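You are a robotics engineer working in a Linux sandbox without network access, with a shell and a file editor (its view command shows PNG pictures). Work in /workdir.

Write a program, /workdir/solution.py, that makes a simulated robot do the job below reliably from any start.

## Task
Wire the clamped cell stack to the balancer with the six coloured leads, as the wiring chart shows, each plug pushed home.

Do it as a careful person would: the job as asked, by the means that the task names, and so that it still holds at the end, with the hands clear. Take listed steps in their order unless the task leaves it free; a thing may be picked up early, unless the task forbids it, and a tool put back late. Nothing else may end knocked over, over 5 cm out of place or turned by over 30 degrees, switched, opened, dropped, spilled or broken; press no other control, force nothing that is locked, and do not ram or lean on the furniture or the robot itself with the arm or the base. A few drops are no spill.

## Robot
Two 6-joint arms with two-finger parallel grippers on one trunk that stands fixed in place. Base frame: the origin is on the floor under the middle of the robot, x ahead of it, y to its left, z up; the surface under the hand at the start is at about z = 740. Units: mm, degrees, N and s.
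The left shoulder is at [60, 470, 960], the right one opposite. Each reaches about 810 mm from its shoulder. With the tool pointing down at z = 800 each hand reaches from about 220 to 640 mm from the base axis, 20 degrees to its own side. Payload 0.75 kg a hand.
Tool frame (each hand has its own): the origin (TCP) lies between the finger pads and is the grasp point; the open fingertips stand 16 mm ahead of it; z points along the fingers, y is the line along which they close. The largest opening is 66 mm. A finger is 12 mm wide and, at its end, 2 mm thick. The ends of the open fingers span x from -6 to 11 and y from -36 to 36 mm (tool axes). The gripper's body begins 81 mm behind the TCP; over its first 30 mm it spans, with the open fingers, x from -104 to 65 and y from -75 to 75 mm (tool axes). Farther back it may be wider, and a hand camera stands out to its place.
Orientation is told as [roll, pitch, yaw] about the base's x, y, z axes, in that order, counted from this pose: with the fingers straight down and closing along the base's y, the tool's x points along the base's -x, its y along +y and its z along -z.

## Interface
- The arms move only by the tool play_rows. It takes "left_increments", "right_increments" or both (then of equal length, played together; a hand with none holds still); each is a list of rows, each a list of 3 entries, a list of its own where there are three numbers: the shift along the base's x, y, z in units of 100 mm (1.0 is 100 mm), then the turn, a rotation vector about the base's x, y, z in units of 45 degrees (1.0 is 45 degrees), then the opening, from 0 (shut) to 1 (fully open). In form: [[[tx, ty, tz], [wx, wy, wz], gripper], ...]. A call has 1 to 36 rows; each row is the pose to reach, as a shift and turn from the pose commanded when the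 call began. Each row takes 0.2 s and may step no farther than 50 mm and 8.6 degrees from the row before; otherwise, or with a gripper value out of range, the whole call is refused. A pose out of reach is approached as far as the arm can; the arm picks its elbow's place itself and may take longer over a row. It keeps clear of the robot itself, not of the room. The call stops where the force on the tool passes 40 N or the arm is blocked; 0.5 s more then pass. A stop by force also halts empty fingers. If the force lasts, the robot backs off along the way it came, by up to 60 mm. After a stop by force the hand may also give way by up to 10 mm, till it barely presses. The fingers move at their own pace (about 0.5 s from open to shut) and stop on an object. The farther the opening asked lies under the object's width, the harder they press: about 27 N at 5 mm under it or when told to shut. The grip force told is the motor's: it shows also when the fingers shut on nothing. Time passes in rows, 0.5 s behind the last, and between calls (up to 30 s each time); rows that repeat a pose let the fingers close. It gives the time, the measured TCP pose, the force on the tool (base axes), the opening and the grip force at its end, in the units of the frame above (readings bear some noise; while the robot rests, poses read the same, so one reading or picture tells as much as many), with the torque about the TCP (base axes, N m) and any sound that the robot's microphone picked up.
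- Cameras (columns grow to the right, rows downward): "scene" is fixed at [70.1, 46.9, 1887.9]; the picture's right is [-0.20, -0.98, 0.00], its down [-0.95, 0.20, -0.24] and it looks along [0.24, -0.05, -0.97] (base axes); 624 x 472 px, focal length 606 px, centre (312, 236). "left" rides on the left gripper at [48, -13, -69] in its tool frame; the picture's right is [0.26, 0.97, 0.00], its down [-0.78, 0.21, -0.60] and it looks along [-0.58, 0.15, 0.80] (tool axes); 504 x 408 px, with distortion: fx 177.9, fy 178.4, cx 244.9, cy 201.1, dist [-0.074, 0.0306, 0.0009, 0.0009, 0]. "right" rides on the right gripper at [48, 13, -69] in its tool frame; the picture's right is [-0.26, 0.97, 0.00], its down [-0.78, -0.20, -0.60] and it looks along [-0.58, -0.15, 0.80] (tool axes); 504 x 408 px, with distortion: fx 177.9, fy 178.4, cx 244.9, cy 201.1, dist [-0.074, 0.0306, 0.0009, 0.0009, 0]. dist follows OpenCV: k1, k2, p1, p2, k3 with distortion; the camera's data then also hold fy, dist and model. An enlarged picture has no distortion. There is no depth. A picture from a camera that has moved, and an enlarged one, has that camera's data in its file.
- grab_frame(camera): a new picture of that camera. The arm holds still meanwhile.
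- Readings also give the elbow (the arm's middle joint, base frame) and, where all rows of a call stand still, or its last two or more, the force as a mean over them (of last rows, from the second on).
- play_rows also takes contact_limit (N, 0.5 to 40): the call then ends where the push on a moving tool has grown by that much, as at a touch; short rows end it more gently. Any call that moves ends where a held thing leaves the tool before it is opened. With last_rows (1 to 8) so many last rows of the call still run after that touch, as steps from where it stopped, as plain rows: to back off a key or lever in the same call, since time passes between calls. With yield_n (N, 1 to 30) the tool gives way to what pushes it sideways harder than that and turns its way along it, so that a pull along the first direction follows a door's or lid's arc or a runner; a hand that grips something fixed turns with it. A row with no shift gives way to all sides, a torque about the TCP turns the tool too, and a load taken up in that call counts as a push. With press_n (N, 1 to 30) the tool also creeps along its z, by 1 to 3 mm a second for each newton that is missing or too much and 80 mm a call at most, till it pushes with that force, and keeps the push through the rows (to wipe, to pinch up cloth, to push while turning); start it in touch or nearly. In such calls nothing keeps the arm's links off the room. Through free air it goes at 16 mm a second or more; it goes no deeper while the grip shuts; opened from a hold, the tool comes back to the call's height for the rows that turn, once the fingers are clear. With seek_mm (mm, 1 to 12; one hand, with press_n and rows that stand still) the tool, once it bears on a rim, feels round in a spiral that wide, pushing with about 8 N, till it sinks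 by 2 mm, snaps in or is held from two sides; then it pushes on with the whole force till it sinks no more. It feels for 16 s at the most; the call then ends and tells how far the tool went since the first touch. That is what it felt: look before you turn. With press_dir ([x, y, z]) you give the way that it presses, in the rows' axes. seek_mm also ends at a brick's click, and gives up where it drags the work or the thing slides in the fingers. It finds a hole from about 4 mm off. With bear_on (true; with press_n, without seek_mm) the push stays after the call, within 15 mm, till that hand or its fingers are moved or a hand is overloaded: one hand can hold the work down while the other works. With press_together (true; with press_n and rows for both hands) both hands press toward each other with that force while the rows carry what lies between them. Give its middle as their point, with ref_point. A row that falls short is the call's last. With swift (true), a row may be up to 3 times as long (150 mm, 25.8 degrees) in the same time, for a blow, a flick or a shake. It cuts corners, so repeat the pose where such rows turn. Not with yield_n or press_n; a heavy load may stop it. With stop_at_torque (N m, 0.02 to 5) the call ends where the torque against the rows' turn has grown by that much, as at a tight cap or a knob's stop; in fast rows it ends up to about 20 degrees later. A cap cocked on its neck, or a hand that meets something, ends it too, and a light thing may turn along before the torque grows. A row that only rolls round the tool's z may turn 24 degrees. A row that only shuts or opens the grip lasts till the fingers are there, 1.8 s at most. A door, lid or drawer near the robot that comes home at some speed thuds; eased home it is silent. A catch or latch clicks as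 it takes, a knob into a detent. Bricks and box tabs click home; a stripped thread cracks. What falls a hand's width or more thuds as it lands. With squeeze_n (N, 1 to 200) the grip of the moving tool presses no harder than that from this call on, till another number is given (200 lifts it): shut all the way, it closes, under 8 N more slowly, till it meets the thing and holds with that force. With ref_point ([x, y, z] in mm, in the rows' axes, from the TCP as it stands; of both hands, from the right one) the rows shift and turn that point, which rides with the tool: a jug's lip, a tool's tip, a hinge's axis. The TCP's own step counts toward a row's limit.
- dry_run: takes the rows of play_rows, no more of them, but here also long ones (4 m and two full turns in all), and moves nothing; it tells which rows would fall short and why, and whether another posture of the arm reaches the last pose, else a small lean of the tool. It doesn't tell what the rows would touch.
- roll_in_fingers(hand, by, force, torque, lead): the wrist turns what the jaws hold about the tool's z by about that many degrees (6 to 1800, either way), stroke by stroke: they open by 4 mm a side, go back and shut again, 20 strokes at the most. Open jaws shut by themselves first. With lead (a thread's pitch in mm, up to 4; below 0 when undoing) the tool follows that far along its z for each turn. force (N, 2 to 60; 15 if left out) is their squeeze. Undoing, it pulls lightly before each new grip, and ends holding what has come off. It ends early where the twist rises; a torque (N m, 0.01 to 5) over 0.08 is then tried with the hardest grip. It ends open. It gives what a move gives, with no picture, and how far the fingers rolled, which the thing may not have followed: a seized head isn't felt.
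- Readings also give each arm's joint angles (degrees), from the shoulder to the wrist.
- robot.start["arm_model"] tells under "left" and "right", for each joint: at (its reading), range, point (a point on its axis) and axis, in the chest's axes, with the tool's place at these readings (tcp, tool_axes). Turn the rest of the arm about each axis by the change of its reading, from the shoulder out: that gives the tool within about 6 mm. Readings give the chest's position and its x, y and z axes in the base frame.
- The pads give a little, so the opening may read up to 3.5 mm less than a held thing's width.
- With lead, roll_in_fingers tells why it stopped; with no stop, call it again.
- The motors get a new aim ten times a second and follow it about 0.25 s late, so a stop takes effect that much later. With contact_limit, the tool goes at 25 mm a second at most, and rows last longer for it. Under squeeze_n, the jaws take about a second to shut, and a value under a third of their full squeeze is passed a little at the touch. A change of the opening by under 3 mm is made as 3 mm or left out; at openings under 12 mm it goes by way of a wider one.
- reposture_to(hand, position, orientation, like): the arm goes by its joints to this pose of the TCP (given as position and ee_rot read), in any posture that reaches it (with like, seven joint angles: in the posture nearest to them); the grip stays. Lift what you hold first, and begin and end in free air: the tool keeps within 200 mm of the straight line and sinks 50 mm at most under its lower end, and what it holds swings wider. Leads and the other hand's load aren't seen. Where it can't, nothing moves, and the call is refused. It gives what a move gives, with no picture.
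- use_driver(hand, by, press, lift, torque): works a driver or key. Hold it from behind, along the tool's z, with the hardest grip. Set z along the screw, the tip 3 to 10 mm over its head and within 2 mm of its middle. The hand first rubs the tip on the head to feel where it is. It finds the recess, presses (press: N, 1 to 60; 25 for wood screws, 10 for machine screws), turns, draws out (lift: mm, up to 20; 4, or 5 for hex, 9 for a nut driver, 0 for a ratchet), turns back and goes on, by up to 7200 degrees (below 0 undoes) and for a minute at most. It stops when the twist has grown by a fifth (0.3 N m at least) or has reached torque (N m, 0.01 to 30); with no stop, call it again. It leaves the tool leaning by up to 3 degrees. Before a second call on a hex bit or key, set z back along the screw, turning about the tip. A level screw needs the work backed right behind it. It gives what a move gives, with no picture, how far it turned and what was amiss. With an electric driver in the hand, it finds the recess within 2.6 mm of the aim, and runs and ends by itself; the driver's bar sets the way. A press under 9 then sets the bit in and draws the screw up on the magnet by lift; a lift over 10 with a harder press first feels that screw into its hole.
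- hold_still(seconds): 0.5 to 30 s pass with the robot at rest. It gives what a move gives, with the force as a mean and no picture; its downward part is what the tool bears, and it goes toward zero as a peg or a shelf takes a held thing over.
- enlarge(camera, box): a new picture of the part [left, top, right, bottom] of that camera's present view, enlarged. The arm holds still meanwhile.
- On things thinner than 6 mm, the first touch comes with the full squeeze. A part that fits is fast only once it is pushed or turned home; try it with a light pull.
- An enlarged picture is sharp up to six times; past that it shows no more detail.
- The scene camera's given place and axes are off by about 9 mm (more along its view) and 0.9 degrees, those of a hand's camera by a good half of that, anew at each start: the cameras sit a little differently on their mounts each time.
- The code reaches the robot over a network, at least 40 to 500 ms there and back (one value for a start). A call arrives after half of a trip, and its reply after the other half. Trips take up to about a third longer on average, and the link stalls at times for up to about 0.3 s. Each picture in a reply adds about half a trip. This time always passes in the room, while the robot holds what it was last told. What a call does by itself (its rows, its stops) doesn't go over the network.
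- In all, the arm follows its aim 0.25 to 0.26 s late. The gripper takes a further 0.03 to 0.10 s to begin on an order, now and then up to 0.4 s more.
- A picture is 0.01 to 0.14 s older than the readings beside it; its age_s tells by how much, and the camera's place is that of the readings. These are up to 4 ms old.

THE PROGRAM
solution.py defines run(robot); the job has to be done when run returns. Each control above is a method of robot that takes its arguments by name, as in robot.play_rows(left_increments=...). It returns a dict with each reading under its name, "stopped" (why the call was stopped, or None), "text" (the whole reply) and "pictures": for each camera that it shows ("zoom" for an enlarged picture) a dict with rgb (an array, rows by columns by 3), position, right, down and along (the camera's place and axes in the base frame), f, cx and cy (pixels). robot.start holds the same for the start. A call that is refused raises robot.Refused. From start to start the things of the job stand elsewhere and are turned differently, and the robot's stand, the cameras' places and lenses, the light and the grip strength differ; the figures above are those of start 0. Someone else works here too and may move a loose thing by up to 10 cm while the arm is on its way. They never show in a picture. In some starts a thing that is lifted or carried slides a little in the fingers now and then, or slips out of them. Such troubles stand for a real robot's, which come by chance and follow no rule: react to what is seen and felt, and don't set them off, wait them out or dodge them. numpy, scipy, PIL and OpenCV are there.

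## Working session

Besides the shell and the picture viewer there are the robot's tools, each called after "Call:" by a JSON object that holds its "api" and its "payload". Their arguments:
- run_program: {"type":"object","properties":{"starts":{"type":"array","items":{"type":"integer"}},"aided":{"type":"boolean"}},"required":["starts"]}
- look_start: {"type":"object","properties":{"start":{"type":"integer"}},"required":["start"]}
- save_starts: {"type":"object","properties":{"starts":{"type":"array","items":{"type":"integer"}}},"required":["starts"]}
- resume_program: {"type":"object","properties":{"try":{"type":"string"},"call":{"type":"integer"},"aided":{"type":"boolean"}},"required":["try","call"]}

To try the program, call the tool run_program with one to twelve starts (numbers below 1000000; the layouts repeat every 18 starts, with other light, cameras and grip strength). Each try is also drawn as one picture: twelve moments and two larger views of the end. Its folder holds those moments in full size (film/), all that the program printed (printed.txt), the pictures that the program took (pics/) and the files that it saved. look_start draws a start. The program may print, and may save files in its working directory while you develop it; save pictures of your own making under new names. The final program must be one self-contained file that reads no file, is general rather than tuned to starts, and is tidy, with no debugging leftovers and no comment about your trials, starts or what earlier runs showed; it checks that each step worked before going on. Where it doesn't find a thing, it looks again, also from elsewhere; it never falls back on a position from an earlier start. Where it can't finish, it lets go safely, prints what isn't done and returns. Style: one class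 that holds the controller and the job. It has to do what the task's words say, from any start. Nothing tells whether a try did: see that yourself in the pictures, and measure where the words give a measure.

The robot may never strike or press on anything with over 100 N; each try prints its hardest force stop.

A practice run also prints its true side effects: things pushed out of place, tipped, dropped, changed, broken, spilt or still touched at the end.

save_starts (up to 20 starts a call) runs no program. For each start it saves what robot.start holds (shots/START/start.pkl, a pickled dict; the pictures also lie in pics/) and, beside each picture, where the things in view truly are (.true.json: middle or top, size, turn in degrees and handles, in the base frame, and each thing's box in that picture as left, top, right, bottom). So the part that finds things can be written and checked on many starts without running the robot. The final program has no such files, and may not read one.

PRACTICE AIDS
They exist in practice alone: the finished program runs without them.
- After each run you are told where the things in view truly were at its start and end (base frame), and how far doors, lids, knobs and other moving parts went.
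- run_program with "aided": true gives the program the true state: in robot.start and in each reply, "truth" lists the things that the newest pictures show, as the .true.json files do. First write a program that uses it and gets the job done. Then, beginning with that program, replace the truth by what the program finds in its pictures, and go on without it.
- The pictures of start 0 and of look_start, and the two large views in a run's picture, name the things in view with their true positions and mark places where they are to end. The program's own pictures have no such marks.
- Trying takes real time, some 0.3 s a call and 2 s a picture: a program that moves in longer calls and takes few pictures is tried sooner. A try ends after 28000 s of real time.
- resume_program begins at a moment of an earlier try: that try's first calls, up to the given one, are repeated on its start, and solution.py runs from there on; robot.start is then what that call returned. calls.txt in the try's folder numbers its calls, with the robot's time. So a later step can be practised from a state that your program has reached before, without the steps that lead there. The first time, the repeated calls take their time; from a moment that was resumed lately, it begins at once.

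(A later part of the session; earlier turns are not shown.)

View /workdir/tmp/s1.png

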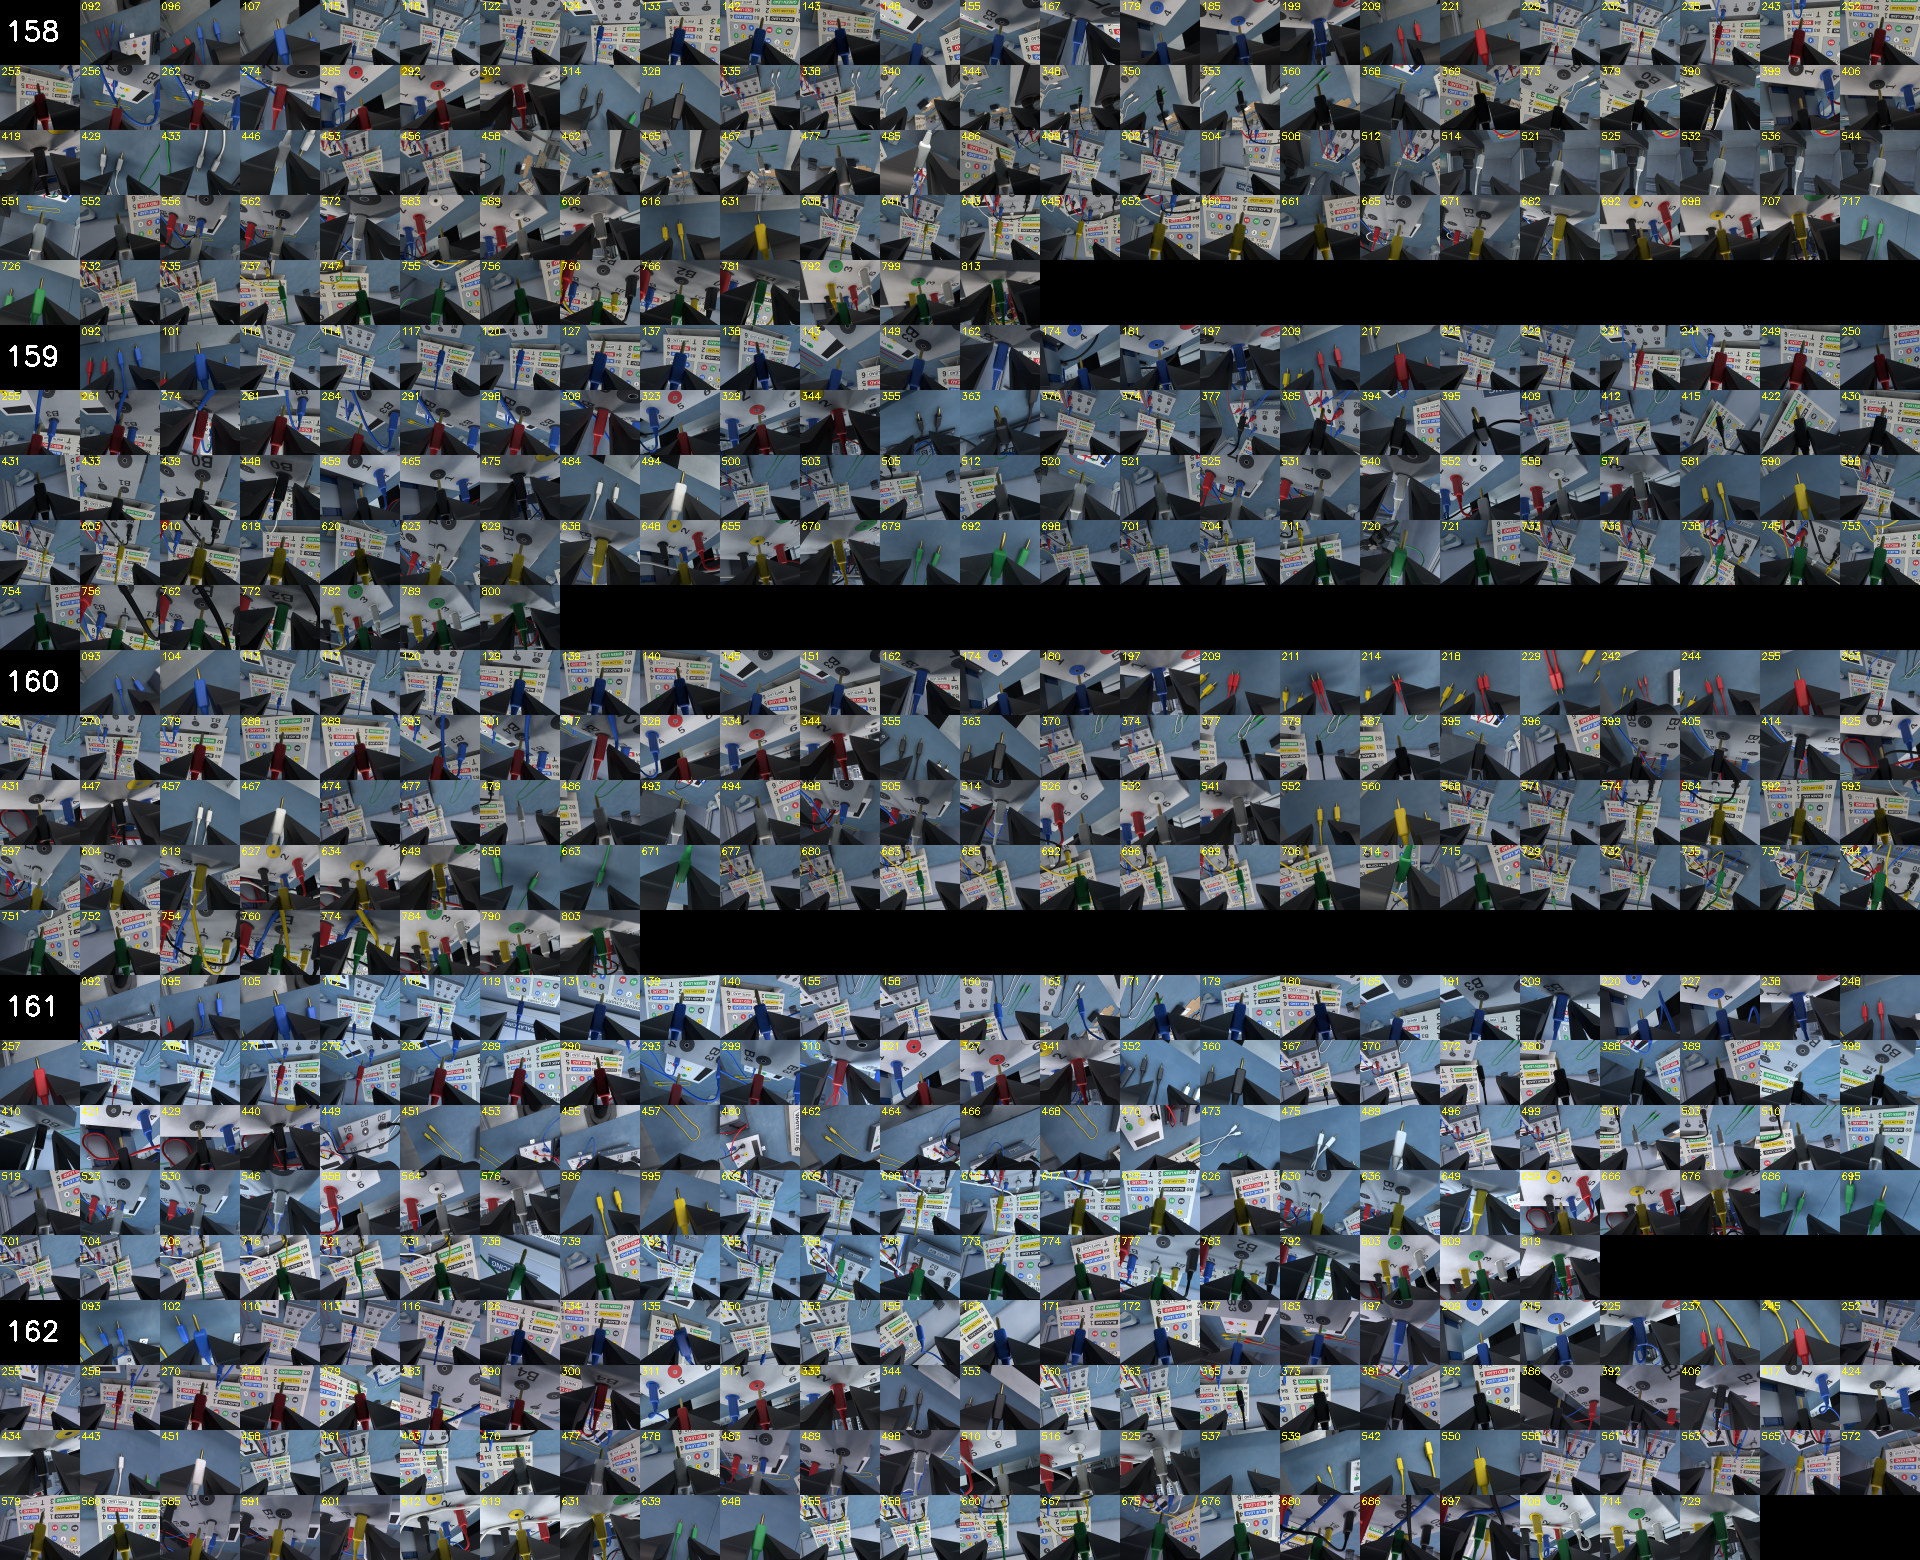

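View /workdir/tmp/s2.png

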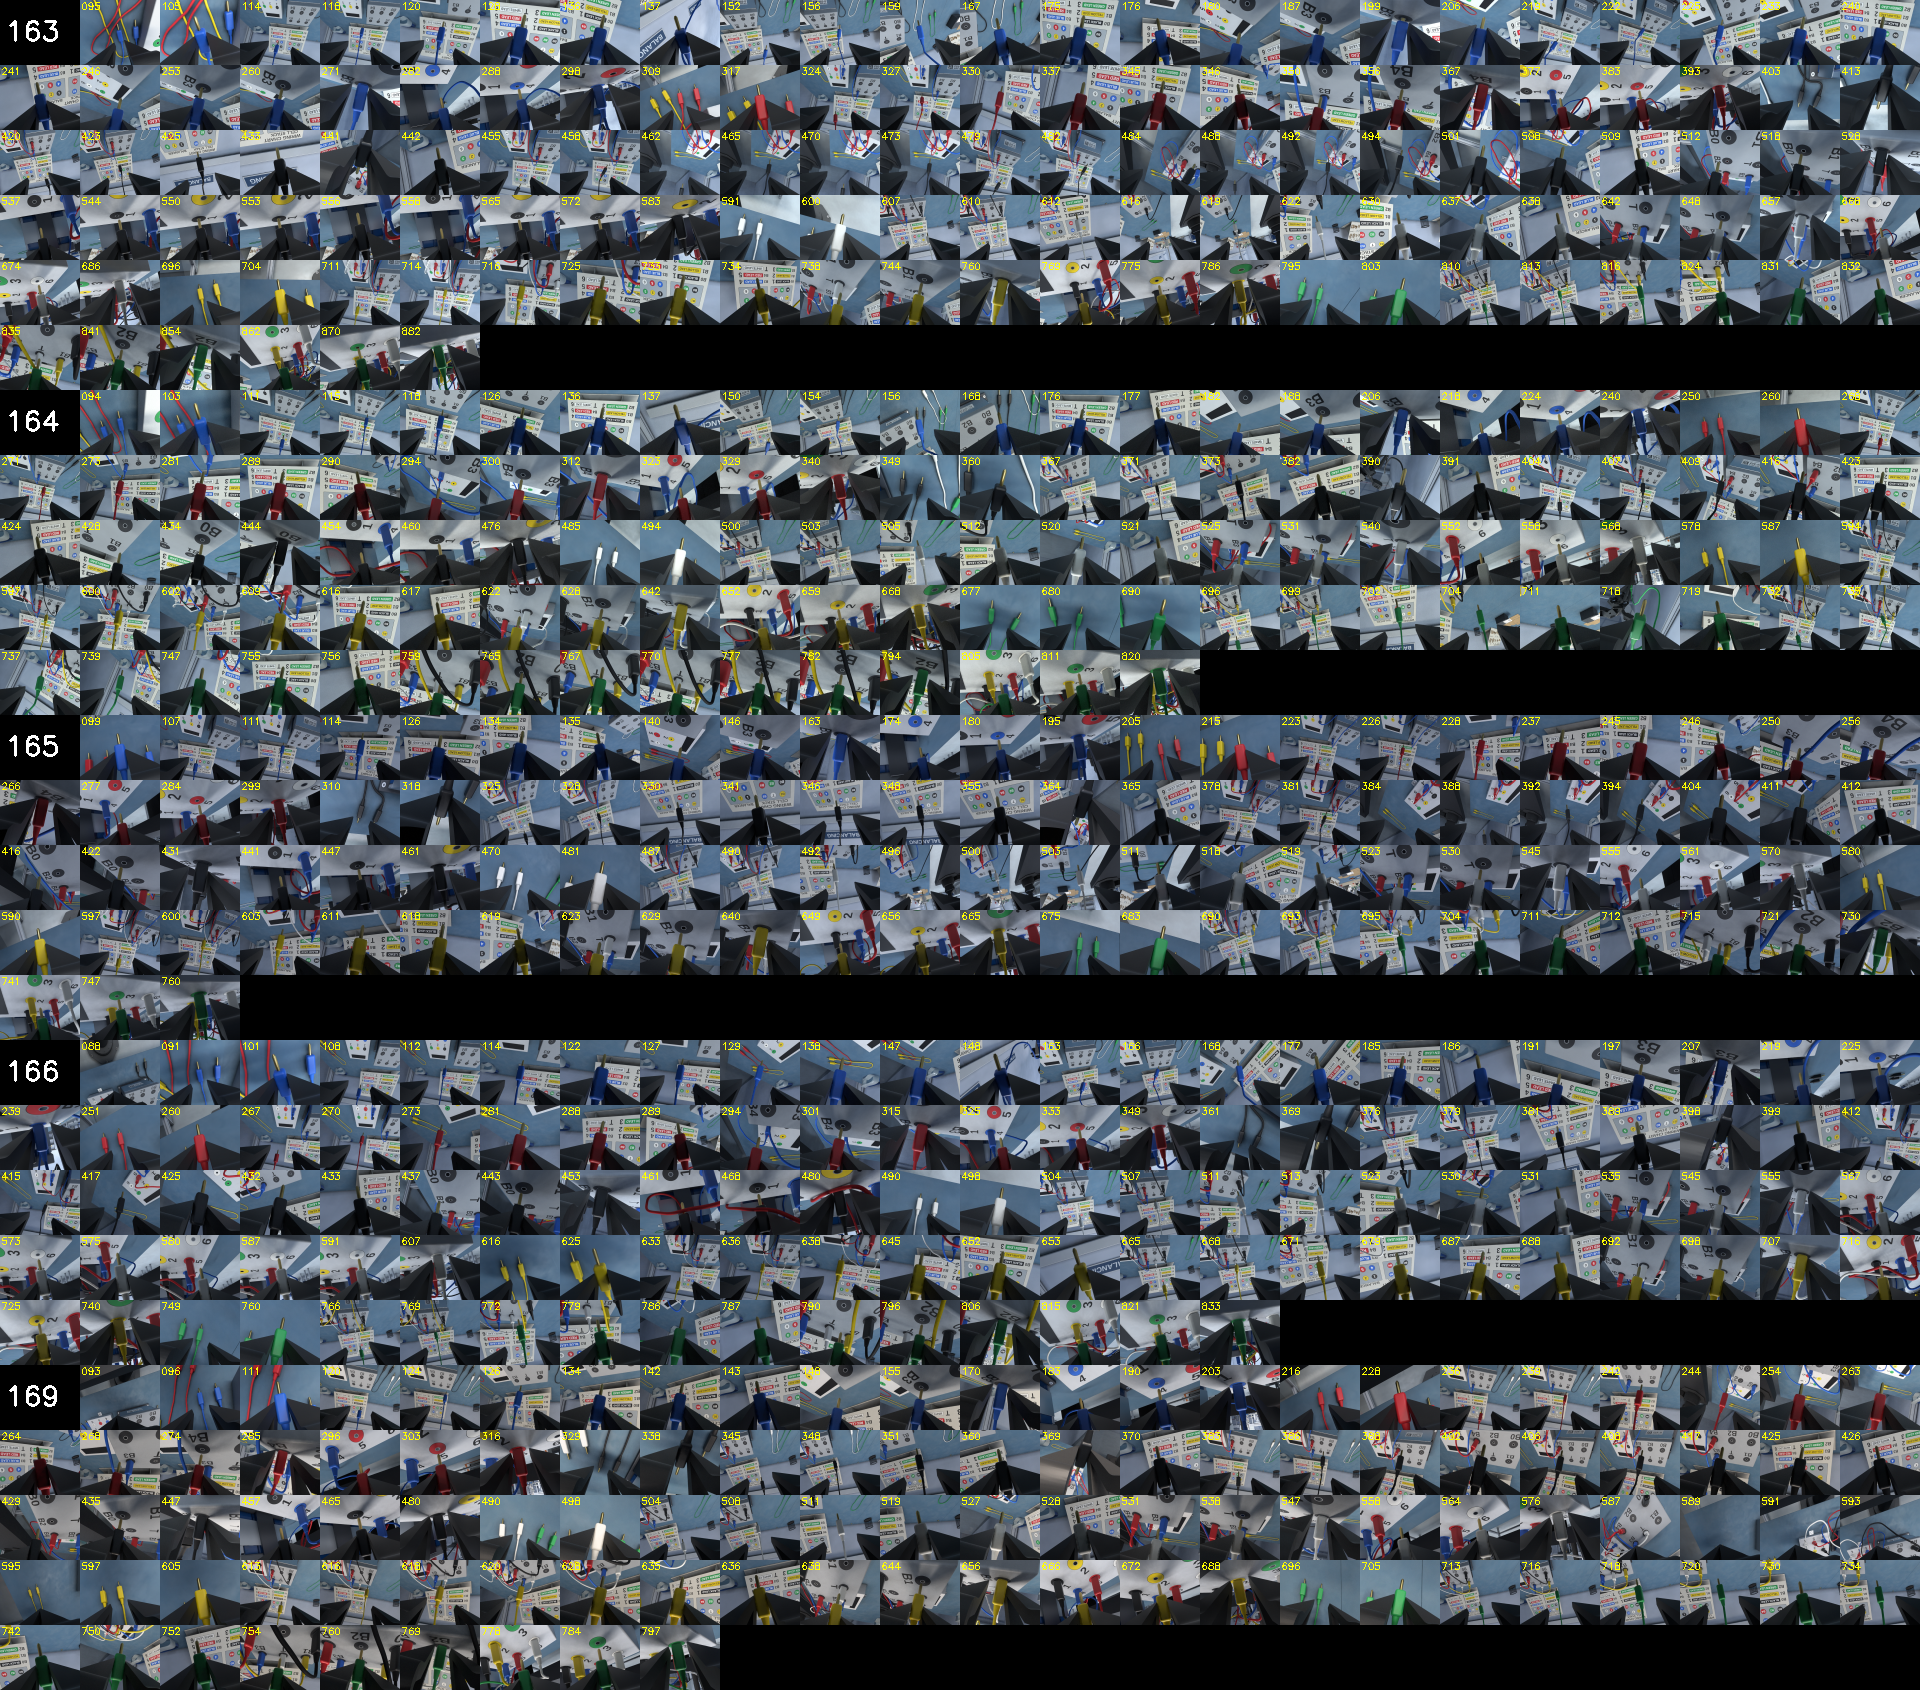

